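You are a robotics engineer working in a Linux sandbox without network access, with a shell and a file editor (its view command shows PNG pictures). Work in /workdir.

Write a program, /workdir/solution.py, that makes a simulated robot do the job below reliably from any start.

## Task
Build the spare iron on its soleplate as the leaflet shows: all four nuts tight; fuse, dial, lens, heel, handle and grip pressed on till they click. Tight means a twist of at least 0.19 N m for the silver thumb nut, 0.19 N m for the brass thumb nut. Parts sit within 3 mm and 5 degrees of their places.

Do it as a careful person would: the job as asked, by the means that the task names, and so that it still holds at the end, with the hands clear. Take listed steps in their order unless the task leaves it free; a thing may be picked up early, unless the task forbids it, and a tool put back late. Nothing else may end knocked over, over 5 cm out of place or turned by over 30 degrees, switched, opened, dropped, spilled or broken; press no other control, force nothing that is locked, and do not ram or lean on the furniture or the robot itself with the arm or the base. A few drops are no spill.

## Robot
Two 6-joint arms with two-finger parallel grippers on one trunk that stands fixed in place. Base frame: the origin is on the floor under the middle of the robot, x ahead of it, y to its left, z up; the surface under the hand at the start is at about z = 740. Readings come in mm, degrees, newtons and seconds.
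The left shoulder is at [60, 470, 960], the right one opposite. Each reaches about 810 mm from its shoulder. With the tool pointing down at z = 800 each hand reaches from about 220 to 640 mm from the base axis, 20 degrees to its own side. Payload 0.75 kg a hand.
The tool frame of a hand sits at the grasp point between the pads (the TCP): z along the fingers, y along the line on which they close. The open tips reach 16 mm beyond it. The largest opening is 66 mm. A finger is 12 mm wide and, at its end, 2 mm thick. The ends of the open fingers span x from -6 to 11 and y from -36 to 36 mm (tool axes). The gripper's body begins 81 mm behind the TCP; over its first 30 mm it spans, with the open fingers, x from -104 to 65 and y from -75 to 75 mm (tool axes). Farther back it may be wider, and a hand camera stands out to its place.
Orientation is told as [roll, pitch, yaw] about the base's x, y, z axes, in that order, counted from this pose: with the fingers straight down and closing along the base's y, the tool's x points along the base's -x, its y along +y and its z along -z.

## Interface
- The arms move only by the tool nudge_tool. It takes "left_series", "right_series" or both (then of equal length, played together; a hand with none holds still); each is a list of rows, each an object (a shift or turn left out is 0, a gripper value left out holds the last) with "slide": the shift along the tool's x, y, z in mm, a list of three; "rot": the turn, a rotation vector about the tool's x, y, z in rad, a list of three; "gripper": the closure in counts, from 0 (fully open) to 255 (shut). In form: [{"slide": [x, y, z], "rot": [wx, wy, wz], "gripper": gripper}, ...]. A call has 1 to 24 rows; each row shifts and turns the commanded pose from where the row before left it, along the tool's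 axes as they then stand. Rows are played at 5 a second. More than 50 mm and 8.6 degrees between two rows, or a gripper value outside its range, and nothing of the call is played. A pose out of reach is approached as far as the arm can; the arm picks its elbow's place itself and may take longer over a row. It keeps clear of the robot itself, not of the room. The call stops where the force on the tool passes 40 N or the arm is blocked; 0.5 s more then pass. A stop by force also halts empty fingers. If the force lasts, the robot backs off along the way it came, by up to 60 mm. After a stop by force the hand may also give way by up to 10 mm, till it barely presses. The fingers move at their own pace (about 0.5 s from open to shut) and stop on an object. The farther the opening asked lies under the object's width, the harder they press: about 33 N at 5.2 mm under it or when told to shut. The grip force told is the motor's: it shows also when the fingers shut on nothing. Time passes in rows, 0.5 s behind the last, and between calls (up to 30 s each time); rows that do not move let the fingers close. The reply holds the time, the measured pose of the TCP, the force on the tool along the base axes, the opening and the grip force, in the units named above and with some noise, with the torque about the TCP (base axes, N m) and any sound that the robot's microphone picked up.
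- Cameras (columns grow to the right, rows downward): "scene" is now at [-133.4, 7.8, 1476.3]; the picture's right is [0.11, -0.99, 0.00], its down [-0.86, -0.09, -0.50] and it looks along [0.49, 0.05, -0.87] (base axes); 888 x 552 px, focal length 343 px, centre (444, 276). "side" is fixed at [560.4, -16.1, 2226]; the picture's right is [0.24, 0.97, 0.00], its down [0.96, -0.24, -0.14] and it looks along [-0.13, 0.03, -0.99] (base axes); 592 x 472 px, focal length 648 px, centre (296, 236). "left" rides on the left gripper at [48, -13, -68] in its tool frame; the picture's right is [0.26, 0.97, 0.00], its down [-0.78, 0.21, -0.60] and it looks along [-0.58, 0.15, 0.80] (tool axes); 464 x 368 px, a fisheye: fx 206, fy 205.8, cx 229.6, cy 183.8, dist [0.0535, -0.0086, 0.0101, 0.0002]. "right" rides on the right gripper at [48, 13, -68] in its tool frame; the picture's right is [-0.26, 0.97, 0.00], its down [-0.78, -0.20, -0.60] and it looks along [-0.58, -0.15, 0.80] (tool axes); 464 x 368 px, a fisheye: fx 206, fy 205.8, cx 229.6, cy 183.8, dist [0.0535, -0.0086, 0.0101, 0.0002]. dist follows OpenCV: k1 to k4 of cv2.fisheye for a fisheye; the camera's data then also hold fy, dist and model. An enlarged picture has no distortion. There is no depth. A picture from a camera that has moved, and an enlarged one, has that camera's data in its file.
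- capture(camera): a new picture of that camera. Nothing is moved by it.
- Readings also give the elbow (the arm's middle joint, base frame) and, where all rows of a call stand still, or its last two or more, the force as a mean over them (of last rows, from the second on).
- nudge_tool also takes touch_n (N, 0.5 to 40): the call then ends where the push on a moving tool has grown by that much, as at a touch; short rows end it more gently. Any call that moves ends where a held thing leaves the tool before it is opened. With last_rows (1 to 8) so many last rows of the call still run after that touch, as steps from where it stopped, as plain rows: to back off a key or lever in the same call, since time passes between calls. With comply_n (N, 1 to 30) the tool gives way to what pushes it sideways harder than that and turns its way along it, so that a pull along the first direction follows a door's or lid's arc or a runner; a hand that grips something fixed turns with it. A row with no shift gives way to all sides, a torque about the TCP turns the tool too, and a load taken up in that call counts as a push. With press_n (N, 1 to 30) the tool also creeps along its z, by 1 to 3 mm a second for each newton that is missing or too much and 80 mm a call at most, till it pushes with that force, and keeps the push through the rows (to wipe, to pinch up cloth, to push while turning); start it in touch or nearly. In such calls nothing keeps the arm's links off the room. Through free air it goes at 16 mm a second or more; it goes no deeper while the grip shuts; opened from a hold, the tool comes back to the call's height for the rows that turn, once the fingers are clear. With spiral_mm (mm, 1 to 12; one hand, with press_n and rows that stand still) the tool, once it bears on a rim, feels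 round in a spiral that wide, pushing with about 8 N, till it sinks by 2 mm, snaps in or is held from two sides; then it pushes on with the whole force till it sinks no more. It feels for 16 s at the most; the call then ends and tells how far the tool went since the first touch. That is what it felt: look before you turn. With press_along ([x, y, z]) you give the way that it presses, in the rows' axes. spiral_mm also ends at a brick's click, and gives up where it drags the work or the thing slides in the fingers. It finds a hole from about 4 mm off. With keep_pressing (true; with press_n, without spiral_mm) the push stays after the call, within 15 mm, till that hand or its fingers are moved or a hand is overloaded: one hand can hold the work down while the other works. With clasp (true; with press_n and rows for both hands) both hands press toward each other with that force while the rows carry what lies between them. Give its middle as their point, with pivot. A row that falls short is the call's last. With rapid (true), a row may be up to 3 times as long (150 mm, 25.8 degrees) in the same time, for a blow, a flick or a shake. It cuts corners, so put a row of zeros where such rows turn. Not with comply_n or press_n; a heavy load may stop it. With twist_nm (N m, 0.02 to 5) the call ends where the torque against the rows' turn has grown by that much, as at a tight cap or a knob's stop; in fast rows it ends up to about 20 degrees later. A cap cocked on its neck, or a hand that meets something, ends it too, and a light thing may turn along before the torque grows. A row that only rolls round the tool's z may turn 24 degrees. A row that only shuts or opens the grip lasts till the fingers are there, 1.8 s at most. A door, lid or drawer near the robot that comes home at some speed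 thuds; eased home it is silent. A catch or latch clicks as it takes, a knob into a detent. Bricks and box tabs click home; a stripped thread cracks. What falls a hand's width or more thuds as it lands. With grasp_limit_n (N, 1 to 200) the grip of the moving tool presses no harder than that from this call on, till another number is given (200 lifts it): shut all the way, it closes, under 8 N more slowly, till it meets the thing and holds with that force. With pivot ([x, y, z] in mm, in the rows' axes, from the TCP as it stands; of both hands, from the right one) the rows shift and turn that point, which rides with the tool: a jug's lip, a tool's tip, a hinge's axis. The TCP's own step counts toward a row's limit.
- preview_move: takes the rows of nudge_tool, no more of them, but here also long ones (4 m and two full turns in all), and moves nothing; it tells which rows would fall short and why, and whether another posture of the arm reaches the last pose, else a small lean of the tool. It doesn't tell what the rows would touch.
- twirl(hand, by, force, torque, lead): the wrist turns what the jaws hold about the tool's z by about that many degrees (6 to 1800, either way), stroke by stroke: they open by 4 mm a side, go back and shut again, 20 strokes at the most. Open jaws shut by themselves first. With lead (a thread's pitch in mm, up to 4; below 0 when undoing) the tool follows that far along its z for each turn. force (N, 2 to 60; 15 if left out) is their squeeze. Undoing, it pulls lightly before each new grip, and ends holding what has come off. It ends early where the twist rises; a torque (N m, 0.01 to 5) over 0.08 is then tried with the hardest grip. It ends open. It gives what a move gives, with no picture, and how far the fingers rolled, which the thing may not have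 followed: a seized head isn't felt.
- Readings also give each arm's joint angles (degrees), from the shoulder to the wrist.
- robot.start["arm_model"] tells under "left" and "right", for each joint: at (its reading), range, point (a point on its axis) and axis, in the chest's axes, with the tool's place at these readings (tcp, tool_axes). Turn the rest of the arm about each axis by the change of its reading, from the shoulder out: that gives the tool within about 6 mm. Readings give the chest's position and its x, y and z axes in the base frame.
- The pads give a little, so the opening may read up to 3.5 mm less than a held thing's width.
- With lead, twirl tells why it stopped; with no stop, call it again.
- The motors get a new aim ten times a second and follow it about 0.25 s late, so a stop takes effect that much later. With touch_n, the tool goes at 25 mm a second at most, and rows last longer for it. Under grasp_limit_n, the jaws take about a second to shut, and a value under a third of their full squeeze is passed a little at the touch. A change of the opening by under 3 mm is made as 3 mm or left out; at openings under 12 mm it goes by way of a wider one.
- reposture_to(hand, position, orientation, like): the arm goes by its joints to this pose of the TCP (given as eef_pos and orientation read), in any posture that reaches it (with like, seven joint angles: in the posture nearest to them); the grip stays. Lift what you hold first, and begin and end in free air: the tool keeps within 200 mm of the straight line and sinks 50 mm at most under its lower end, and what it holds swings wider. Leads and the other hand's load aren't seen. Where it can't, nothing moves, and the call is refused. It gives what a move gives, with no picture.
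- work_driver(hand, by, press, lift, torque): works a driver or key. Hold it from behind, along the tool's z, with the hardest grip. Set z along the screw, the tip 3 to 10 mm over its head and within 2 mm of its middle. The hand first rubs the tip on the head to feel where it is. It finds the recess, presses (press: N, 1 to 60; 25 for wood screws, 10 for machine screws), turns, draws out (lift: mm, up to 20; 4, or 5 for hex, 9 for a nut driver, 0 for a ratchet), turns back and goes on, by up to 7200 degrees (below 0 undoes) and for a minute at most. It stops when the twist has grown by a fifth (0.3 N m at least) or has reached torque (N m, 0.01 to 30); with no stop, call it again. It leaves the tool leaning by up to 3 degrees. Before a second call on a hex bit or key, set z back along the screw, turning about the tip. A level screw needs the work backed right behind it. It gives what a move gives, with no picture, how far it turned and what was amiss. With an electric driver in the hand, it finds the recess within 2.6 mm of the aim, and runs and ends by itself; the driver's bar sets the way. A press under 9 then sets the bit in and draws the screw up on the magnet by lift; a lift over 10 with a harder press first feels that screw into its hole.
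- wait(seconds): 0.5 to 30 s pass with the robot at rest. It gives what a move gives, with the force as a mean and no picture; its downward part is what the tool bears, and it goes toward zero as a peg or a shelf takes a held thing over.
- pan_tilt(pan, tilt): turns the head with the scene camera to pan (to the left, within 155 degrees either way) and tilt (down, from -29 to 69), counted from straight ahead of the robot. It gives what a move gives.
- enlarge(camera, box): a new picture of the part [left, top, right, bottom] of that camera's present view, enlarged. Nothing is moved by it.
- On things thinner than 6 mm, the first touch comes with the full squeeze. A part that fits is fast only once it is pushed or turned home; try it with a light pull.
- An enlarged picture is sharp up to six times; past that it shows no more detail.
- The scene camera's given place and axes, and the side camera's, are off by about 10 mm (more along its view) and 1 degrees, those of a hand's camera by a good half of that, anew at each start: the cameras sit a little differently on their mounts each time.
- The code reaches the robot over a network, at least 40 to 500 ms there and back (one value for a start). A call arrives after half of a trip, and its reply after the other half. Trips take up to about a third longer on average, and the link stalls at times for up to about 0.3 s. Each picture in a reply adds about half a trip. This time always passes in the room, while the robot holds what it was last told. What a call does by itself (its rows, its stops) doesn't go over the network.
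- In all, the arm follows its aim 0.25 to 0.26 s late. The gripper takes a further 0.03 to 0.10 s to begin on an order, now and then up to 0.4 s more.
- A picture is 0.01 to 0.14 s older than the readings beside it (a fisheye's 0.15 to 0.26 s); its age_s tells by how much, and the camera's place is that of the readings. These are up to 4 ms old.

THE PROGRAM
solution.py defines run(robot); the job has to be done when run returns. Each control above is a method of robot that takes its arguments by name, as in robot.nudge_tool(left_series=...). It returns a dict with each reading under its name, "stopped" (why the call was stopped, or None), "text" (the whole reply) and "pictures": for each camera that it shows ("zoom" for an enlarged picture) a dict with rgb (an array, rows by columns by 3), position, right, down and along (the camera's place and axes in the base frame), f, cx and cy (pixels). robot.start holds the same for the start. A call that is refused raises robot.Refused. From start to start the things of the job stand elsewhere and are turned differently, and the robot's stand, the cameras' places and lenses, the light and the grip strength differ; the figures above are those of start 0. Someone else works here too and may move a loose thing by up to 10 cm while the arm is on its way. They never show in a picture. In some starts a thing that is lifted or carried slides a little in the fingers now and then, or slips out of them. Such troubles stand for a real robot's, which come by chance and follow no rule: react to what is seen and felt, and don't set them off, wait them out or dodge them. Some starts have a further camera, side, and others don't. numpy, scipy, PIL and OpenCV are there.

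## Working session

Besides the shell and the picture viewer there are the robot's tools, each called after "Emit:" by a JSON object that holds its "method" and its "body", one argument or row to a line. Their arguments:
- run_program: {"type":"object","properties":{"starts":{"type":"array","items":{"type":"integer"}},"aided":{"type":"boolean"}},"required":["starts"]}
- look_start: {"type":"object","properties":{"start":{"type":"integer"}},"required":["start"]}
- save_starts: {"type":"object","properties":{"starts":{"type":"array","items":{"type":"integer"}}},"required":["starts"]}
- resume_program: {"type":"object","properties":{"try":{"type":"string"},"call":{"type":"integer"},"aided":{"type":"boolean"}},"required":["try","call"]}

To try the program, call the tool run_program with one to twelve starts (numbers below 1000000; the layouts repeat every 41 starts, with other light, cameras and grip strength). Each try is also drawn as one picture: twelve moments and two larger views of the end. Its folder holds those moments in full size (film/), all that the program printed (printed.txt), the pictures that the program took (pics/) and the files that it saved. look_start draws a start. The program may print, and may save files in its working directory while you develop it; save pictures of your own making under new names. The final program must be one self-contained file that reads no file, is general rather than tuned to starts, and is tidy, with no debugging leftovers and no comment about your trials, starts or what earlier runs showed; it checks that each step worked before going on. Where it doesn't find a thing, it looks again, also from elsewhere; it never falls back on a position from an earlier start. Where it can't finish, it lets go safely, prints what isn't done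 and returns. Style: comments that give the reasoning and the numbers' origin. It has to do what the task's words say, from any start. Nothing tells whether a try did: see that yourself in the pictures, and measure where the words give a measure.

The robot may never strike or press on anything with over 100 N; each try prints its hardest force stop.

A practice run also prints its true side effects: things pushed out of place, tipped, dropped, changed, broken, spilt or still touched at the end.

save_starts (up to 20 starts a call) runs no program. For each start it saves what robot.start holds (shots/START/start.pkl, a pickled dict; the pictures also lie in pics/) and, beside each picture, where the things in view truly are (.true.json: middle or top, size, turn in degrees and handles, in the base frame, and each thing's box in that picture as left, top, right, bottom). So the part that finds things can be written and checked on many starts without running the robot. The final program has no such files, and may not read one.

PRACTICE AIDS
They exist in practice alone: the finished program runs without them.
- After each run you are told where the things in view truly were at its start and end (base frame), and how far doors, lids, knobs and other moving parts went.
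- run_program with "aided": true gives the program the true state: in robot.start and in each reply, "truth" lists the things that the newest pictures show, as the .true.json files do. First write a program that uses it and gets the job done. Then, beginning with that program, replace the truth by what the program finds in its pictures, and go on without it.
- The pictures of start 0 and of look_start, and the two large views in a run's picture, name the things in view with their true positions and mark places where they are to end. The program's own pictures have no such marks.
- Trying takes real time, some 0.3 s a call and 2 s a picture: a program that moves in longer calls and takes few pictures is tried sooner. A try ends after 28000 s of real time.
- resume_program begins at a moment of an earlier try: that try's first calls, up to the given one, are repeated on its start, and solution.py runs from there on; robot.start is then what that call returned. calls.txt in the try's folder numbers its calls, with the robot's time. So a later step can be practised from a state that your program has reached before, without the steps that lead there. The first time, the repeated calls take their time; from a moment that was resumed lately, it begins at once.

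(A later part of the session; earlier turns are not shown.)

```bash
cd /workdir && cat src/40_arm.py
```

```text
# ---------------------------------------------------------------------------------------------------------------------
# The arms. All poses here are true poses in the bench's axes; joint angles are those that the motors read.
# ---------------------------------------------------------------------------------------------------------------------

# Links, from robot.start["arm_model"]: the upper arm is cranked, 300 mm along and 60 mm across.
UPPER_ARM, CRANK, FOREARM, HAND = math.hypot(300, 60), math.atan2(60, 300), 300.0, 199.8
DOWN = np.diag([-1.0, 1.0, -1.0])  # the tool's axes at roll, pitch and yaw 0
# A little inside the real ranges (the shoulder's ends at 70), and away from a straight elbow (11) and wrist (0).
JOINT_RANGE = np.radians([[-120, 120], [-80, 69], [28, 155], [-130, 130], [7, 120], [-171, 171]])
STIFFNESS = np.array([150, 500, 400, 150, 115, 30]) * 1e3  # N mm per radian, from pressing on the table


def spin(axis, angles):
    """Rotation matrices about y (1) or z (2) for an array of angles."""
    R = np.zeros((*np.shape(angles), 3, 3))
    i, j = (axis + 1) % 3, (axis + 2) % 3
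    R[..., axis, axis] = 1
    R[..., i, i] = R[..., j, j] = np.cos(angles)
    R[..., j, i] = np.sin(angles)
    R[..., i, j] = -R[..., j, i]
    return R


def forward(q):
    """The tool's pose from the shoulder, for one set of joint angles or an array of them."""
    q = np.moveaxis(np.asarray(q), -1, 0)
    waist = spin(2, q[0])
    forearm = waist @ spin(1, q[1] + q[2])
    T = np.zeros((*q.shape[1:], 4, 4))
    T[..., :3, :3] = forearm @ spin(2, q[3]) @ spin(1, q[4]) @ spin(2, q[5])
    T[..., :3, 3] = UPPER_ARM * (waist @ spin(1, q[1] + CRANK))[..., 2] + FOREARM * forearm[..., 2] + HAND * T[..., :3, 2]
    T[..., 3, 3] = 1
    return T


def inverse(T):
    """The joint angles (elbow up, wrist bent down) for poses from the shoulder. Toward a pose that is beyond
    reach the arm stretches till its elbow is 14 degrees from straight."""
    x, y, z = np.moveaxis(T[..., :3, 3] - HAND * T[..., :3, 2], -1, 0)
    bend = np.arccos(np.clip((x * x + y * y + z * z - UPPER_ARM ** 2 - FOREARM ** 2) / (2 * UPPER_ARM * FOREARM), -1, 0.97))
    waist, elbow = np.arctan2(y, x), bend + CRANK
    shoulder = np.arctan2(np.hypot(x, y), z) - np.arctan2(FOREARM * np.sin(bend), UPPER_ARM + FOREARM * np.cos(bend)) - CRANK
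    M = np.swapaxes(spin(2, waist) @ spin(1, shoulder + elbow), -1, -2) @ T[..., :3, :3]
    return np.stack([waist, shoulder, elbow, np.arctan2(M[..., 1, 2], M[..., 0, 2]),
                     np.arccos(np.clip(M[..., 2, 2], -1, 1)), np.arctan2(M[..., 2, 1], -M[..., 2, 0])], -1)


def joint_room(q):
    """How far (radians) the joint nearest to the end of its range is from it; negative beyond it."""
    return np.minimum(q - JOINT_RANGE[:, 0], JOINT_RANGE[:, 1] - q).min(-1)


def wrist_radius(q):
    return UPPER_ARM * np.sin(q[..., 1] + CRANK) + FOREARM * np.sin(q[..., 1] + q[..., 2])


def eased(length):
    """Fractions of a way that is so many full rows long: it starts within two rows and stops within three."""
    for n in itertools.count(1):
        k = np.arange(n)
        steps = np.minimum(1, np.minimum((k + 1) / 2, (n - k) / 3))
        if steps.sum() >= length:
            return np.cumsum(steps) / steps.sum()


class Trouble(Exception):
    """A step did not go as planned."""


class Missing(Trouble):
    """A part is not where it was thought to be."""


class Arm:
    """One arm with its hand camera.

    The readings are some degrees off the true pose. A Kalman filter learns why from every picture of the bench. Its
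    state is the offset of each joint, the part of that which changes with posture, the sag of three joints, and small
    errors in the places of the shoulder and of the tool.
    """
    OFFSETS, LOCAL, SAG, SHOULDER, TOOL = slice(0, 6), slice(6, 12), slice(12, 15), slice(15, 21), slice(21, 27)
    LOCAL_SPREAD = np.radians([0.08, 0.1, 0.1, 0.2, 0.2, 0.2])

    def __init__(self, robot, side):
        self.robot, self.side = robot, side
        self.way = 1 if side == "left" else -1
        self.shoulder = shift(60, 470 * self.way, 960)
        self.base = shift(0, 0, -TABLE_Z)  # the robot's base in the bench's axes, once the bench is found
        self.state = np.zeros(27)
        self.covariance = np.diag(np.square([*np.radians([1, 1.3, 1.3, 2.3, 2, 2.3]), *self.LOCAL_SPREAD,
                                             *np.radians([0.7, 0.7, 0.7]), 16, 16, 2, *np.radians([0.15, 0.15, 1]),
                                             0.5, 0.5, 0.5, *np.radians([0.3, 0.3, 0.3])]))
        self.read(robot.start)
        self.aim, self.last_seen = self.q.copy(), self.q.copy()
        self.moving = np.ones(6)  # the way each joint was last driven
        self.adrift = False  # whether the robot has changed the commanded pose by itself
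        self.sounds = ""
        self.load = 0.0  # the weight (N) for which the commands make up
        self.told_mount = self.mount = self.wide = None

    # Where the tool is --------------------------------------------------------------------------------------------

    def read(self, reply):
        told = pose(Rotation.from_euler("xyz", reply[self.side + "_orientation"], degrees=True).as_matrix() @ DOWN,
                    reply[self.side + "_eef_pos"])
        self.q = inverse(inv(self.shoulder) @ told)
        self.width = reply[self.side + "_width"]
        self.force = self.base[:3, :3] @ reply[self.side + "_force"]
        self.torque = self.base[:3, :3] @ reply[self.side + "_torque"]
        self.reply = reply

    def heard(self, word):
        """Whether a sound has been told of since the last time of asking."""
        sounds, self.sounds = self.sounds, ""
        return word in sounds

    def nearness(self, q):
        """How much of the posture's own error, as last seen, still holds at q."""
        return np.exp(-np.linalg.norm((q - self.last_seen) * [1, 1, 1, 0.5, 0.5, 0.3], axis=-1, keepdims=True) / 0.35)

    def joint_errors(self, q, state):
        errors = state[self.OFFSETS] + self.nearness(q) * state[self.LOCAL]
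        pitch = q[..., 1] + q[..., 2]
        errors[..., [1, 2, 4]] += state[self.SAG] * np.stack([wrist_radius(q) / 500 - 1, np.sin(pitch) - 1,
                                                              np.sin(pitch + q[..., 4])], -1)
        return errors

    def tool(self, q=None, state=None):
        q, state = self.q if q is None else q, self.state if state is None else state
        return (from_six(state[self.SHOULDER]) @ self.base @ self.shoulder @ forward(q + self.joint_errors(q, state))
                @ from_six(state[self.TOOL]))

    def joints(self, T):
        """The joint angles that put the tool at T (one pose or an array of them)."""
        true = inverse(inv(from_six(self.state[self.SHOULDER]) @ self.base @ self.shoulder) @ T
                       @ inv(from_six(self.state[self.TOOL])))
        return true - self.joint_errors(true - self.joint_errors(true, self.state), self.state)

    def sensitivity(self, point):
        """How the hand's true pose (shift at a point, turn) changes with each number of the filter's state."""
        back = inv(self.tool())
        moves = [shift(-point) @ self.tool(state=self.state + 1e-5 * e) @ back @ shift(point) for e in np.eye(27)]
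        return np.array([six(move) for move in moves]).T / 1e-5

    def uncertainty(self, point):
        """The covariance of the hand's true pose, about a point."""
        keep = np.ones(27)
        keep[self.LOCAL] = near = self.nearness(self.q)[0]
        self.state, self.last_seen = self.state * keep, self.q.copy()
        self.covariance = self.covariance * np.outer(keep, keep)
        self.covariance[self.LOCAL, self.LOCAL] += np.diag(self.LOCAL_SPREAD ** 2) * max(1 - near ** 2, 0.01)
        J = self.sensitivity(point)
        return J @ self.covariance @ J.T

    def learn(self, found, landmark):
        """Takes in the fit of a landmark. It seemed displaced by as much as the hand truly is the other way."""
        J = self.sensitivity(landmark.middle)
        prior = np.linalg.inv(J @ self.covariance @ J.T)
        gain = self.covariance @ J.T @ prior
        self.state = self.state - gain @ found.step
        self.covariance = self.covariance - gain @ (np.linalg.inv(prior) - np.linalg.inv(prior + found.information)) @ gain.T

    # Looking ------------------------------------------------------------------------------------------------------

    def find_mount(self):
        """Finds where the camera truly sits (up to 20 mm from where it is said to) from the open fingers in its pictures.
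        Black fingers need a pale background, so the picture from the start is used too."""
        self.read(self.robot.wait(seconds=0.5))
        views = [View(reply["pictures"][self.side]) for reply in (self.robot.start, self.robot.capture(camera=self.side))]
        self.wide = views[1]
        self.told_mount = views[0].T = views[1].T = inv(self.shoulder @ forward(self.q)) @ self.wide.T
        found = max((locate(views, fingers(self.width), shift(guess), doubt(4, 0.5), tries=1, enough=1, count=500)
                     for guess in itertools.product((-10, 0, 10), repeat=3)), key=lambda candidate: candidate.support)
        self.mount = inv(found.T) @ self.told_mount
        return found.support > 0.4

    def take(self, picture):
        """A view from a picture of this hand's camera, whose told place also gives the newest joint angles."""
        view = View(picture, self.wide.gains)
        self.q = inverse(inv(self.shoulder) @ view.T @ inv(self.told_mount))
        view.q, view.T = self.q, self.tool() @ self.mount
        return view

    def look(self):
        return self.take(self.robot.capture(camera=self.side)["pictures"][self.side])

    def zoom(self, points, margin=10):
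        """An enlarged view of points, at 5.5 pixels to the mm at most: finer than that, knurls hide the outlines."""
        self.wide.T = self.tool() @ self.mount
        p = np.clip(self.wide.project(points), 0, self.wide.size)
        least = self.wide.size[0] * self.wide.f[0] / 5.5 / np.linalg.norm(np.mean(points, 0) - self.wide.T[:3, 3])
        side = float(np.clip(max(np.ptp(p, axis=0).max() + 2 * margin, least), 78, 300))
        low = np.clip((p.min(0) + p.max(0) - side) / 2, 0, self.wide.size - side)
        reply = self.robot.enlarge(camera=self.side, box=[int(b) for b in (*low, *(low + side))])
        return self.take(reply["pictures"]["zoom"])

    def blinds(self):
        """The fingers, as a screen for this hand's pictures."""
        return fingers(self.width), self.tool()

    def sight(self, landmark, views, screens, tries=6, stray=0.0):
        """Fits a landmark to the views and, if they bear it out, corrects the filter and the views' poses by it.
        It lies loose, and may have strayed by so many mm. The hand then takes its bearings from where it is now."""
        leeway = np.zeros(27)
        leeway[self.SHOULDER] = np.square([stray, stray, 0, 0, 0, stray / 300])
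        self.covariance = self.covariance + np.diag(leeway)
        covariance = self.uncertainty(landmark.middle)
        for view in views:
            view.T = self.tool(view.q) @ self.mount
        found = locate(views, landmark, np.eye(4), covariance, [self.blinds(), *screens], tries, count=500)
        note("sight", "", found.support, found.count, found.step[:3], np.degrees(found.step[3:]), found.surprise)
        if found.support < 0.42 or found.count < 60 or found.surprise > 40:
            self.covariance = self.covariance - np.diag(leeway)
            return False
        self.learn(found, landmark)
        for view in views:
            view.T = self.tool(view.q) @ self.mount
        return True

    # Moving -------------------------------------------------------------------------------------------------------

    @staticmethod
    def lag(q, moving=0):
        """How far the command must lead each joint: gravity's sag, and friction the way the joint is moving.
        Both grow at the shoulder with the arm's reach. Measured by moving each joint to and fro."""
        reach = wrist_radius(q)
        sag = np.radians([0, -0.2 - 0.0025 * reach, -0.35, 0, -0.05, 0])
        return sag + moving * np.radians([0.14, 0.42 + 0.0014 * reach, 0.35, 0.17, 0.25, 0.17])

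    @staticmethod
    def give(q, point):
        """How far each joint gives way to a newton that pushes a point of the tool up, and how far (mm) that point."""
        heights = forward(q + 1e-5 * np.eye(7, 6))[:, 2] @ (*point, 1)
        levers = (heights[:6] - heights[6]) / 1e-5
        return levers / STIFFNESS, levers @ (levers / STIFFNESS)

    def command(self, q, moving=0, push=0.0, point=TIP):
        """The angles to command for the joints to be at q, moving one way or the other, and for a push down."""
        return q + self.lag(q, moving) + self.give(q, point)[0] * (self.load - push)

    def play(self, aims, opening=None, **options):
        """Commands the joint angles, a set per row. Returns why the robot stopped, or None."""
        rows, here, longest = [], forward(self.aim), 3 if options.get("rapid") else 1
        for there in forward(np.array(aims)):
            move = inv(here) @ there
            pieces = math.ceil(max(np.linalg.norm(move[:3, 3]) / 49, np.linalg.norm(vector_of(move)) / rad(8.5), 1e-9) / longest)
            stages = [blend(here, there, k / pieces) for k in range(pieces + 1)]
            for step in (six(inv(a) @ b) for a, b in zip(stages, stages[1:])):
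                rows.append({"slide": step[:3].round(4).tolist(), "rot": step[3:].round(7).tolist()})
            here = there
        if opening is not None:
            rows[0]["gripper"] = int(round(255 * (1 - min(opening, OPEN) / OPEN)))
        self.aim = np.array(aims[-1])
        for first in range(0, len(rows), 24):
            self.read(self.robot.nudge_tool(**{self.side + "_series": rows[first:first + 24]}, **options))
            self.sounds += self.reply["text"]
            if self.reply["stopped"]:
                stopped, self.aim = self.reply["stopped"], self.q.copy()
                self.regain_command()
                if "left the tool" in stopped:
                    raise Missing("the part slipped out of the fingers")
                return stopped
        return None

    def place_by_joints(self, aim, **like):
        """An absolute move, after which the commanded pose is known exactly. The rows only ever shift it."""
        T = self.shoulder @ forward(aim)
        angles = Rotation.from_matrix(T[:3, :3] @ DOWN).as_euler("xyz", degrees=True)
        self.read(self.robot.reposture_to(hand=self.side, position=T[:3, 3].tolist(), orientation=angles.tolist(), **like))
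        self.aim, self.adrift = aim, False

    def start_up(self):
        """Parks beside the robot, out of the head camera's view of the bench."""
        self.parked = inverse(inv(self.shoulder) @ pose(DOWN, (230, 520 * self.way, 1050)))
        self.place_by_joints(self.parked)

    def regain_command(self):
        """A stop leaves the commanded pose some mm from the reading. A move to where the tool is sets it anew."""
        try:
            self.place_by_joints(self.command(self.q), like=self.reply[self.side + "_joint angles"])
        except self.robot.Refused:
            self.adrift = True

    def follow(self, path, opening=None, push=0, **options):
        """Follows a path of joint angles, leading them by their lag. A new opening is made before the move."""
        if joint_room(np.array(path)).min() < rad(-3.5):
            raise Trouble("a move would leave the arm's reach")
        aims, previous = [] if opening is None else [self.aim], self.q
        for q in path:
            self.moving = np.where(abs(q - previous) > rad(0.004), np.sign(q - previous), self.moving)
            aims.append(self.command(q, self.moving, push))
            previous = q
        return self.play(aims, opening, **options)

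    def timed(self, waypoints, speed, pace=7.3):
        """Rows along waypoints in joint space, at a speed in mm a second and a pace in degrees a row."""
        waypoints = np.array(waypoints)
        poses = forward(waypoints)
        turns = Rotation.from_matrix(np.swapaxes(poses[:-1, :3, :3], 1, 2) @ poses[1:, :3, :3]).magnitude()
        lengths = np.maximum(np.linalg.norm(np.diff(poses[:, :3, 3], axis=0), axis=1) / (speed / 5),
                             np.maximum(turns, abs(np.diff(waypoints, axis=0)).max(1) * 0.7) / rad(pace))
        along = np.concatenate([[0], np.cumsum(lengths + 1e-9)])
        return np.column_stack([np.interp(eased(along[-1]) * along[-1], along, joint) for joint in waypoints.T])

    def line(self, T, speed=100, **options):
        """Goes straight to a pose."""
        here = self.tool()
        return self.follow(self.timed(self.joints(np.array([blend(here, T, t) for t in np.linspace(0, 1, 9)])), speed), **options)

    def rise(self, height, speed=80):
        return self.line(shift(0, 0, height) @ self.tool(), speed)

    def hoist(self, height):
        """Lifts a load, and learns its weight from how far the tool falls short. False if it does not come up."""
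        goal = shift(0, 0, height) @ self.tool()
        stopped = self.line(goal, 80)
        while not stopped and self.offset(goal)[2] < -5 and self.load < 25:
            self.load += min((-self.offset(goal)[2] - 2) / self.give(self.q, TIP)[1], 10)
            stopped = self.line(goal, 80)
        return not stopped and self.offset(goal)[2] >= -5

    def step(self, T, push=0.0, point=TIP):
        """One row toward a pose close by, pushing down at a point of the tool with so many newtons."""
        q = self.joints(T)
        self.moving = np.clip((q - push * self.give(q, point)[0] - self.q) / rad(0.06), -1, 1)
        return self.play([self.command(q, self.moving, push, point)])

    def offset(self, T, point=TIP):
        """How far a point of the tool is from where it would be at pose T."""
        return apply(self.tool(), point) - apply(T, point)

    def settle(self, T, point=TIP, within=0.7, rounds=4):
        """Trims the pose sideways. Each small move lands within about 0.8 mm, so it may take a few."""
        for _ in range(rounds):
            off = self.offset(T, point)
            if np.hypot(*off[:2]) < within and abs(off[2]) < 2.5:
                break
            self.step(T)

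    def lower(self, T, point=TIP, end=0.0, stride=3.0, push=0.0, search=()):
        """Lets the tool down in strides till it is at the height end above pose T, and returns the height reached.

        Friction in the joints drowns the force reading, so a touch shows only as strides that make no headway. The
        tool then pushes, and slides to each of the sideways shifts in search, till it sinks again or all are tried.
        """
        lowest = height = self.offset(T, point)[2]
        stalls, side = 0, np.zeros(2)
        while height > end + 0.8 and stalls < 2 + (len(search) + 1 if push else 0):
            if stalls < 2:
                stopped = self.step(shift(*side, max(lowest - stride, end) - 1.5 * stalls) @ T)
            else:
                side = side if stalls == 2 else search[stalls - 3]
                stopped = self.step(shift(*side, min(height, lowest + 1) - 1) @ T, push, point)
            height = self.offset(T, point)[2]
            if stopped:
                break
            stalls = 0 if height < lowest - (0.6 if stalls < 2 else 1.5) else stalls + 1
            lowest = min(lowest, height) if stalls < 3 else lowest
        return height

    def relax(self):
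        """Commands the pose that the tool has, so that it neither pushes nor creeps."""
        self.play([self.command(self.q)])

    def grip(self, opening, **options):
        """Opens or shuts the fingers with the arm relaxed."""
        return self.play([self.command(self.q)] * 2, opening, **options)


def pointing(at, heading, lean, roll=0.0):
    """A tool pose whose fingertips are at a point, leaning toward a heading. At roll 0 the camera is underneath."""
    return shift(at) @ rot_z(heading) @ rot_y(-lean) @ pose(DOWN) @ rot_z(roll) @ shift(-TIP)


# ---------------------------------------------------------------------------------------------------------------------
# The head camera
# ---------------------------------------------------------------------------------------------------------------------

def top_view(view, xs, ys, z):
    """The colours that a view shows on a level grid (rows along y), and where it shows any."""
    X, Y = np.meshgrid(xs, ys)
    p = view.project(np.dstack([X, Y, np.full_like(X, z)]))
    return view.colours(p), view.inside(p, 1)


class Head:
    def __init__(self, robot):
        self.robot = robot
        self.wide = self.base = None

    def find_bench(self):
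        """Finds the bench, and so the robot's base in the bench's axes. Other head angles are tried if need be."""
        for pan, tilt in ((0, 50), (0, 42), (12, 52), (-12, 52), (0, 60)):
            self.robot.pan_tilt(pan=pan, tilt=tilt)
            view = self.wide = View(self.robot.capture(camera="scene")["pictures"]["scene"])
            guess = self.rough_bench(view)
            found = locate([view], BENCH, guess, doubt(12, (1, 1, 2.5)), tries=6, enough=0.6, count=600)
            if found.support > 0.4 and found.count > 300:
                # The table is level and its height known; the rest of the fit's pose is the camera's error.
                level = shift(*found.T[:2, 3], TABLE_Z) @ rot_z(math.atan2(found.T[1, 0], found.T[0, 0]))
                view.T, self.base = inv(found.T) @ view.T, inv(level)
                return
        raise Trouble("the jig and its boards are not in sight")

    @staticmethod
    def rough_bench(view, cell=6):
        """Slides and turns the pattern of two wooden boards with the slate jig between them over the table."""
        xs, ys = np.arange(-300, 1300, cell, float), np.arange(-900, 900, cell, float)
        colours, seen = top_view(view, xs, ys, TABLE_Z + BOARD_TOP)
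        picture = ((likeness(colours, np.array(WOOD)) - likeness(colours, np.array(SLATE))) * seen).astype(np.float32)
        half = 85
        X, Y = np.meshgrid(*[np.arange(-half, half + 1) * cell] * 2)
        best = (-np.inf,)
        for yaw in np.radians(np.arange(-180, 180, 3)):
            x, y = X * math.cos(yaw) + Y * math.sin(yaw), Y * math.cos(yaw) - X * math.sin(yaw)
            beyond = np.maximum(abs(abs(x) - 305) - 150, abs(y + 20) - 165)  # distance outside the nearer board
            pattern = (beyond < 0) * 1.0 - (beyond > 0) * (beyond < 30) - (abs(x) < 128) * (abs(y) < 80) * 1.5
            scores = cv2.matchTemplate(picture, pattern.astype(np.float32), cv2.TM_CCORR)
            row, column = np.unravel_index(scores.argmax(), scores.shape)
            best = max(best, (scores[row, column], xs[column + half], ys[row + half], yaw))
        return shift(best[1], best[2], TABLE_Z) @ rot_z(best[3])

    def enlarge(self, middle, width):
        """An enlarged view, so many pixels of the wide one across, about one of its pixels."""
        size = np.minimum(self.wide.size * width / self.wide.size[0], self.wide.size)
        low = np.clip(middle - size / 2, 0, self.wide.size - size)
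        reply = self.robot.enlarge(camera="scene", box=[int(b) for b in (*low, *(low + size))])
        view = View(reply["pictures"]["zoom"], self.wide.gains)
        view.T = self.wide.T
        return view

    def zoom(self, points, margin=8):
        p = self.wide.project(points)
        extent = (np.ptp(p, axis=0) + 2 * margin) / self.wide.size
        return self.enlarge((p.min(0) + p.max(0)) / 2, self.wide.size[0] * max(*extent, 1 / 6))
```

```bash
cd /workdir && cat src/50_room.py src/55_grasps.py
```

```text
# ---------------------------------------------------------------------------------------------------------------------
# Keeping clear of things
# ---------------------------------------------------------------------------------------------------------------------

def near_and_far(shape):
    """A finger's points: close-set near its tip, sparse behind."""
    near, far = shape.cloud(2.0), shape.cloud(7.0)
    return near[near[:, 2] > -10], far[far[:, 2] <= -10]


FINGER_POINTS = [near_and_far(shape) for shape in FINGERS]
# The rail, the camera, the housing opposite it, the motor and the wrist, from the task's figures and from pictures.
BODY_POINTS = np.vstack([shape.cloud(14.0) for shape in (
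    box(-19, 19, -75, 75, -99, -72), box(35, 66, -28, 28, -92, -58), box(-104, -45, -23, 23, -135, -83),
    box(-45, 35, -30, 30, -140, -95), box(-38, 38, -35, 35, -235, -140))])


class Room:
    """A map of how high things stand on the table, in cells of 1 mm."""
    LOW, SIZE = np.array([-720, -330]), np.array([1440, 820])

    def __init__(self, items, ground=None):
        if ground is None:
            self.heights = np.full(self.SIZE, -1, np.float32)  # no place to put things, beyond the table's edges
            (left, right), (front, back) = self.cells(np.reshape(TABLE, (2, 2)).T)
            self.heights[left:right, front:back] = 0
        else:
            self.heights = ground.heights.copy()
        for shape, T in items:
            points = apply(T, shape.cloud(1.5 if shape.radius < 150 else 4.0))
            cells = np.array(self.cells(points))
            low, high = cells.min(1), cells.max(1) + 1
            layer = np.full(high - low + 8, -1, np.float32)
            np.maximum.at(layer, tuple(cells - low[:, None] + 4), points[:, 2])
            layer = cv2.morphologyEx(layer, cv2.MORPH_CLOSE, np.ones((3, 3) if shape.radius < 150 else (7, 7), np.uint8))
            area = self.heights[low[0]:high[0], low[1]:high[1]]
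            np.maximum(area, layer[4:-4, 4:-4], out=area)
        self.grown, self.shrunk = {}, {}

    def cells(self, points):
        return tuple(np.clip(np.rint(points[..., k] - self.LOW[k]).astype(np.intp), 0, self.SIZE[k] - 1) for k in (0, 1))

    def top(self, points, margin):
        """The greatest height within so many mm of each point."""
        if margin not in self.grown:
            form = cv2.MORPH_ELLIPSE if margin < 7 else cv2.MORPH_RECT
            self.grown[margin] = cv2.dilate(self.heights, cv2.getStructuringElement(form, (2 * margin + 1,) * 2))
        return self.grown[margin][self.cells(points)]

    def bottom(self, points, margin):
        """The least height within so many mm of each point."""
        if margin not in self.shrunk:
            self.shrunk[margin] = cv2.erode(self.heights, np.ones((2 * margin + 1,) * 2, np.uint8))
        return self.shrunk[margin][self.cells(points)]

    def is_flat(self, points, margin):
        return self.top(points, margin).max() - self.bottom(points, margin).min() < 0.5

    def gap(self, poses, points, margin):
        """For each pose, how far the lowest of the points stays above whatever is within the margin of it."""
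        W = np.swapaxes(poses[..., :3, :3].astype(np.float32) @ points.T.astype(np.float32), -1, -2) + poses[..., None, :3, 3]
        return (W[..., 2] - self.top(W, margin)).min(-1)

    def hand_gap(self, poses, width, margin=2):
        """The same for the hand. Parts behind the fingertips are less well known and get more room."""
        gaps = [self.gap(poses, BODY_POINTS, max(margin, 8)) - 5]
        for (near, far), way in zip(FINGER_POINTS, (1, -1)):
            out = np.array([0, way * width / 2, 0])
            gaps += [self.gap(poses, near + out, margin), self.gap(poses, far + out, max(margin, 3)) - 2]
        return np.min(gaps, 0)


def raised(arm, q, level):
    """The joint angles with the fingertips lifted to a level by the shoulder, an arc that is always within reach."""
    q = q.copy()
    for _ in range(3):
        rise = max(level - apply(arm.tool(q), TIP)[2], 0) / max(wrist_radius(q), 250)
        q[[1, 4]] += -rise, rise * math.cos(q[3])
        q = np.clip(q, *JOINT_RANGE.T)
    return q


def travel(arm, goal, room, load=None, opening=None, speed=230):
    """Goes by the joints to the goal's angles, as low as is safe. load holds a carried thing's points (tool's axes)."""
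    best = (-np.inf,)
    for level in (0, 80, 110, 140, 180, 230, 290):
        waypoints = [arm.q, raised(arm, arm.q, level), raised(arm, goal, level), goal]
        poses = arm.tool(arm.timed(waypoints, 60))
        gaps = room.hand_gap(poses, arm.width if opening is None else opening, 8)
        if load is not None:
            gaps = np.minimum(gaps, room.gap(poses, load, 8))
        # Near its ends the way may come as close to things as the ends themselves do.
        tips = poses[:, :3, 3]
        wanted = np.minimum.reduce([gaps[end] + 0.4 * np.linalg.norm(tips - tips[end], axis=1) for end in (0, -1)]).clip(max=25)
        spare = (gaps - wanted).min()
        if spare > best[0] + 1:
            best = spare, waypoints
        if spare > -1:
            break
    stopped = arm.follow(arm.timed(best[1], speed), opening)
    if stopped:
        raise Trouble(f"the arm was stopped on its way ({stopped})")
    if arm.adrift or abs(arm.q - goal).max() > rad(1.8):
        arm.regain_command()
        arm.follow(arm.timed([arm.q, goal], 60))


def stances(arm, point, distance, leans=(0, 15, 30, 42), above=rad(12)):
    """Tool poses from which the camera sees a point at a distance, just past the fingertips, and their joint angles."""
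    sight = apply(arm.mount @ rot_x(above), (0, 0, distance))
    poses = np.array([pointing((0, 0, 0), rad(heading), rad(lean), rad(roll)) for lean in leans
                      for heading in range(0, 360, 15) for roll in ((0, 90, 180, 270) if lean else (0,))])
    poses[:, :3, 3] = point - poses[:, :3, :3] @ sight
    q = arm.joints(poses)
    within = joint_room(q) > 0
    return poses[within], q[within]


# ---------------------------------------------------------------------------------------------------------------------
# How parts are held, and by which arm. The jig lies at the limit of the arms' reach, so the hands have to lean, and
# a part that no single hold takes from where it lies to where it belongs is set down and taken anew on the way.
# ---------------------------------------------------------------------------------------------------------------------

HOVER = 45.0  # how far above a part the hand looks at it
PLAY, LEAST_PLAY = 8.0, 4.0  # how much wider than a part the fingers pass it: as a rule, and where room is short


class Grasp:
    """A tool pose in a part's axes, the part's width there, a cost, and how much higher it may be taken if need be.
    The fingers come straight down, but where one has to get under the part they slide the last so many mm lengthwise."""

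    def __init__(self, T, width, cost, slack, slide=0.0):
        self.T, self.width, self.cost, self.slack, self.slide = T, width, cost, slack, slide


def pinches(at, width, floor, heading=0, cost=0.0, slack=3.0, depth=4.0, leans=(0, 10, 20, 27, 34, 41, 48, 55), slide=0.0):
    """Grasps about a point that lean either way along a heading (degrees) and close across it. The fingertips go past
    the point by depth, or till their lower corner (5 mm from their middle) is at the floor."""
    grasps = []
    for lean in sorted({way * rad(lean) for lean in leans for way in (1, -1)}):
        past = min(depth, (at[2] - floor - 5 * abs(math.sin(lean))) / max(math.cos(lean), 0.1))
        grasps += [Grasp(pointing(at, rad(heading), lean, roll) @ shift(0, 0, past), width, cost, slack, slide)
                   for roll in (0, math.pi)]
    return grasps


def plate_pinches(floor, slack):
    """A plate's sides are parallel behind its middle (x = -10), and taper ahead of it."""
    return [grasp for x, width, cost in ((-12, 55.8, 0), (-28, 56.5, 0.3), (-45, 56.4, 1.2), (3, 54, 0.8))
            for grasp in pinches((x, 0, 3), width, floor, cost=cost, slack=slack, depth=7)]


def wall_pinches():
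    """The skirt is too wide for the hand, and is taken by its wall: at either side, or at the rear."""
    sides = [grasp for x, y, slope, cost in ((-20, 48.3, -3.5, 0), (-50, 49.1, 0.5, 0.3), (10, 44.3, -12, 0.3), (-75, 48, 4, 1))
             for way in (1, -1) for grasp in pinches((x, way * y, 17), 5.2, 9, way * slope, cost, depth=8)]
    return sides + pinches((-98.2, 0, 17), 5.2, 9, 90, 1.5, depth=8)


class Kind:
    """A kind of part.

    Its twins are the turns that leave it the same, its doubles those that leave its outline much the same, and its
    rests are the ways it can lie. A small part has a body (its sizes along x, y and z, the last negative if it can't be
    taken by its ends) by which it can be held however it lies.
    """

    def __init__(self, name, grasps, turns=1, either_end=False, rests=(), body=None, doubles=()):
        self.name, self.shape, self.grasps, self.round = name, SHAPES[name], grasps, turns > 2
        self.spots = SPOTS.get(name, ())
        self.doubles = [turn(np.radians(double), self.shape.middle) for double in doubles]
        ends = [np.eye(4)] + [turn((0, math.pi, 0), self.shape.middle)] * either_end
        self.twins = np.array([rot_z(2 * math.pi * k / turns) @ end for k in range(turns) for end in ends])
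        self.rests = [shift(0, 0, -apply(R, self.shape.points)[:, 2].min()) @ R for R in (np.eye(4), *rests)]
        self.leeway = []  # turns out of a rest from which it falls back into that rest
        for rest, axis in itertools.product(self.rests[1:] if body else (), range(3)):
            if abs(rest[2, axis]) < 0.1 and body[axis] > 0:
                heading = math.degrees(math.atan2(rest[1, axis], rest[0, axis])) + 90
                self.grasps += [Grasp(inv(rest) @ grasp.T, grasp.width, 1.0, grasp.slack) for grasp in pinches(
                    apply(rest, (0, 0, abs(body[2]) / 2)), body[axis], 1.5, heading, slack=2.0, depth=2)]


def on_side(axis, degrees=90):
    return turn(rad(degrees) * np.eye(3)[axis])


KINDS = {kind.name: kind for kind in (
    # The thin plates lie on rails, which lets the fingertips reach below them.
    Kind("element", plate_pinches(-2.5, 3.4)),
    Kind("insulator", plate_pinches(-2.5, 3.4)),
    # Where its sides are out of reach, the pressure plate is taken by the rim of its pocket, 5.6 mm high.
    Kind("pressure plate", plate_pinches(1.0, 3.0) + pinches((-10, 0, 11), 33, 8.6, 90, 3.5, 0.7)
         + pinches((-10, 0, 11), 38.6, 8.6, 0, 3.5, 0.7)),
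    Kind("silver nut", pinches((0, 0, 5.5), 24.7, 1.5), 24, True, [on_side(1)], (24.7, 24.7, 11)),
    # Only 6 mm lie between the terminal block's place and the plates, so across its width it is best held high up.
    Kind("terminal block", pinches((0, 0, 7), 48, 2, cost=0.2) + pinches((0, 0, 10), 18, 7.5, 90, 0.6, 1.5), 2,
         rests=[on_side(1), on_side(0)], body=(18, 48, -14)),
    # The thermostat's lowest 5.6 mm go into its pocket.
    Kind("thermostat", pinches((0, 0, 11.5), 31.8, 7, slack=2.0) + pinches((0, 0, 11.5), 25.6, 7, 90, slack=2.0), 2,
         rests=[on_side(1), on_side(0)], body=(25.6, 31.8, -15.8)),
    Kind("spacer", pinches((0, 0, 8.5), 16, 3, depth=2.5), 24, True, [on_side(1)], (16, 16, 17)),
    Kind("fuse", pinches((0, 0, 7), 23.7, 2, depth=2) + pinches((0, 0, 7), 13.7, 2, 90, depth=2), 2,
         rests=[on_side(1), on_side(0), on_side(1, 180)], body=(13.7, 23.7, 13.8),
         doubles=[(0, angle, 0) for angle in (0, 90, 180, 270)]),
    Kind("skirt", wall_pinches()),
    Kind("hood", [grasp for x, width, cost in ((-22, 56, 0), (-45, 57, 0.6), (-5, 55.5, 0.4))
                  for grasp in pinches((x, 0, 22), width, 15, cost=cost, depth=6)]),
    Kind("brass nut", pinches((0, 0, 5.5), 24.7, 1.5), 24, True, [on_side(1)], (24.7, 24.7, 11)),
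    # The heel is taken by its lug, by the top of its plate, or by the plate's edges.
    Kind("heel", pinches((-1, 0, 5), 36, 1.2) + pinches((-23.3, 0, 40), 6.6, 25, 90, 1.0, depth=7, slide=25)
         + pinches((-23.3, 0, 32), 53, -20, 0, 9, depth=9, leans=range(72, 140, 8)),
         rests=[on_side(1, 56.9), on_side(1, -90)]),
    Kind("lens", pinches((0, 0, 5.5), 14, 1.2, slack=2.0, depth=1.5), 24, rests=[on_side(1), on_side(1, 180)],
         body=(14, 14, 13), doubles=[(0, 0, 0), (0, 180, 0)]),
    Kind("dial", [grasp for heading in range(0, 180, 15) for grasp in pinches((0, 0, 6), 39.4, 1.5, heading)],
         doubles=[(0, 0, angle) for angle in range(0, 360, 4)]),
    Kind("handle", [grasp for x, width, cost in ((-12, 31.3, 0), (-27, 31, 0.3)) for grasp in pinches(
        (x, 0, 46.4), width, 38, cost=cost, depth=7)]),
    Kind("grip", [grasp for x, width, cost in ((-23, 31, 0), (-45, 33.5, 0.8), (0, 32.3, 0.8)) for grasp in pinches(
        (x, 0, 4), width, -1.0, cost=cost, slack=2.0, depth=6)]))}
# The heel can't stand. Set down on its lower edge, it leans over onto its lug, 57 degrees from upright.
del KINDS["heel"].rests[0]
KINDS["heel"].leeway = [turn((0, -rad(angle), 0), np.array([-20, 0, -47.5])) for angle in (15, 30, 45)]


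def strain(arm, poses, above, reserve=2.5):
    """A cost for holding the tool at poses, and a height above them: for leaning, and for joints near their limits.
    Plans keep some degrees in reserve, for the part that does not sit in the hand just as planned."""
    room = np.minimum(joint_room(arm.joints(poses)), joint_room(arm.joints(shift(0, 0, above) @ poses)))
    lean = np.arccos(np.clip(-poses[..., 2, 2], -1, 1))
    cost = 0.6 * (lean / rad(45)) ** 2 + 1.5 * np.maximum(1 - room / rad(15), 0) ** 2
    return np.where((room > rad(reserve - 1)) & (lean < rad(64 - reserve)), cost, np.inf)


def needed_rise(room, poses, width, allowed):
    """How much higher than the poses the hand has to stay, with its fingers opened round a part of that width, and a
    cost for that. Rather than rise by more than is allowed, the hand makes do with the least of room."""
    roomy = np.maximum(0.5 - room.hand_gap(poses, min(width + PLAY, OPEN)), 0)
    if np.all(roomy <= allowed):
        return roomy, 0.15 * roomy
    snug = np.maximum(0.5 - room.hand_gap(poses, width + LEAST_PLAY, 1), allowed)
    return np.minimum(roomy, snug), np.where(roomy > allowed, 2 + 0.15 * snug, 0.15 * roomy)


def skew_between(A, B):
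    """The degrees between two poses."""
    return math.degrees(np.linalg.norm(vector_of(inv(A) @ B)))


def berth(grasp, skew):
    """The room that a part takes up between fingers that are so many degrees askew to it."""
    return grasp.width + 0.45 * skew


class Station:
    """A pose at which a part is taken or left, with the cost of doing so for each arm, grasp and twin. The pose may be
    askew to that in which the part lies: the fingers turn it as they shut, or it topples when they open."""

    def __init__(self, kind, T, arms, above, lying=None):
        self.kind, self.T, self.skew = kind, T, 0 if lying is None else skew_between(T, lying)
        self.poses = (T @ kind.twins)[None] @ np.array([grasp.T for grasp in kind.grasps])[:, None]
        self.costs = np.full((len(arms), *self.poses.shape[:2]), np.inf)
        # The fingers must point down and, unless one slides under the part, close along a fairly level line.
        sliding = np.array([[grasp.slide > 0] for grasp in kind.grasps])
        fair = (-self.poses[..., 2, 2] > 0.45) & (sliding | (abs(self.poses[..., 2, 1]) < 0.6))
        for costs, arm in zip(self.costs, arms):
            costs[fair] = strain(arm, self.poses[fair], above) + 0.08 * self.skew

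    def check(self, room, drop=None, lying=None):
        """Rules out what collides. A part may be taken higher by its grasp's slack, and let go of higher by drop."""
        itself = Room([(self.kind.shape, self.T if lying is None else lying)])
        for index, grasp in enumerate(self.kind.grasps):
            tried = np.isfinite(self.costs[:, index]).any(0)
            if tried.any():
                poses, allowed = self.poses[index, tried], grasp.slack if drop is None else drop
                width = berth(grasp, 0 if lying is None else self.skew)
                rises, costs = needed_rise(room, poses, width, allowed)
                good = (rises <= allowed) & (itself.hand_gap(poses @ shift(0, 0, -grasp.slide), min(width + PLAY, OPEN), 0) > -3)
                self.costs[:, index, tried] += np.where(good & (width < OPEN - LEAST_PLAY), costs, np.inf)
        return self

    def avoid(self, tried):
        """Makes the grasps dearer that are much like one of the poses tried."""
        for T in tried:
            near = np.linalg.norm(self.poses[..., :3, :] @ (*TIP, 1) - apply(T, TIP), axis=-1) < 9
            self.costs += near * (abs(self.poses[..., :3, 1] @ T[:3, 1]) > 0.9) * (0.5 + (self.poses[..., :3, 2] @ T[:3, 2] > 0.97))
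        return self


# Places to set a part down, in zones: before the jig, where both arms reach, and on either board.
ZONES = ([[(x + dx, y) for y in (-165, -190, -135) for dx in (0, -20, 20)] for x in (0, -60, 60, -110, 110)]
         + [[(way * x, y) for x in xs for y in (-110, -60, -10, -140, 40)] for way in (1, -1) for xs in ((230, 270), (340, 390, 520))])


def resting_places(kind, room):
    """Poses on free, flat ground: for each rest, heading and zone the first that is."""
    for rest in kind.rests:
        spread = kind.round and abs(rest[2, 2]) > 0.99
        for heading in np.radians([0] if spread else range(0, 360 // (2 if len(kind.twins) == 2 and rest[2, 2] > 0.99 else 1), 20)):
            lying = rot_z(heading) @ rest
            footprint = apply(lying, kind.shape.cloud(6.0)) - apply(lying, kind.shape.middle)
            for zone in ZONES:
                for x, y in zone:
                    points = footprint + (x, y, 0)
                    level = room.top(points, 12).max()
                    if level < 9 and room.bottom(points, 12).min() > level - 0.5:
                        yield shift(*((x, y) - apply(lying, kind.shape.middle)[:2]), level) @ lying
                        break


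def releases(kind, T):
    """The poses in which a part can be let go of so as to lie at T."""
    def lowest(S):
        return apply(S, kind.shape.points)[:, 2].min()

    return [T] + [T @ leeway for leeway in kind.leeway if lowest(T @ leeway) > lowest(T) - 0.5]


class Route:
    """The first leg of a part's way: the arm, its grasp, the turn that the shutting fingers give the part, the tool's
    pose in the part's axes after that, and the resting place that the part is taken to, unless that is its home."""

    def __init__(self, cost, arm, grasp, part, starts, target):
        start = min(starts, key=lambda station: station.costs[arm, grasp].min())
        self.cost, self.arm, self.grasp, self.target = cost, arm, part.kind.grasps[grasp], target
        self.skew, self.width = inv(part.T) @ start.T, berth(self.grasp, start.skew)
        self.hold = part.kind.twins[start.costs[arm, grasp].argmin()] @ self.grasp.T


def plan(part, arms, room, tried, goal=None):
    """The cheapest way for a part to a goal (a station), over up to three stops, or just up. None if there is none.
    It keeps away from tool poses that were tried before."""
    kind, stop_cost = part.kind, 3.0  # every regrasp takes time and can fail
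    holding = np.array([grasp.cost for grasp in kind.grasps])
    last = np.zeros((len(arms), len(holding))) if goal is None else goal.costs.min(2)
    starts, stops, checked = [], None, set()

    def least(stations):
        return np.min([station.costs.min(2) for station in stations], 0)

    def best(onward):
        return np.unravel_index((first + onward).argmin(), first.shape)

    for skews in ((0,), (15, -15, 30, -30)) if np.isfinite(last).any() else ():
        starts += [Station(kind, turn(rad(skew) * UP, part.middle()) @ part.T, arms, HOVER, part.T).check(room, lying=part.T)
                   .avoid(tried) for skew in skews]
        first = least(starts) + holding
        if (first + last).min() < first.min() + last.min() + stop_cost:
            return Route((first + last).min(), *best(last), part, starts, None)
        if stops is None:
            stops = [[Station(kind, T, arms, HOVER, rest) for T in releases(kind, rest)] for rest in resting_places(kind, room)]
            takes, leaves = (np.reshape([least(stop[:count]) for stop in stops], (-1, *last.shape)) for count in (1, None))
        while True:
            # onward[arm, grasp] is the cost of the rest of the way while holding the part so; via is the next stop.
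            onward, via, holds = last, np.full(last.shape, -1), None
            for _ in range(3 if stops else 0):
                taking = (takes + holding + onward).reshape(len(stops), -1)
                holds, through = taking.argmin(1), leaves + taking.min(1)[:, None, None] + stop_cost
                via, onward = np.where(through.min(0) < onward, through.argmin(0), via), np.minimum(onward, through.min(0))
            if not np.isfinite((first + onward).min()):
                break
            hold, way = best(onward), []
            while via[hold] >= 0 and len(way) < 4:
                way.append(via[hold])
                hold = np.unravel_index(holds[way[-1]], last.shape)
            if checked.issuperset(way):
                return Route((first + onward).min(), *best(onward), part, starts, stops[way[0]][0].T if way else None)
            # Collisions take long to check, so only stops that would be used are checked.
            for k in set(way) - checked:
                leaves[k], takes[k] = least([station.check(room) for station in stops[k]]), least(stops[k][:1])
                checked.add(k)
    return None
```

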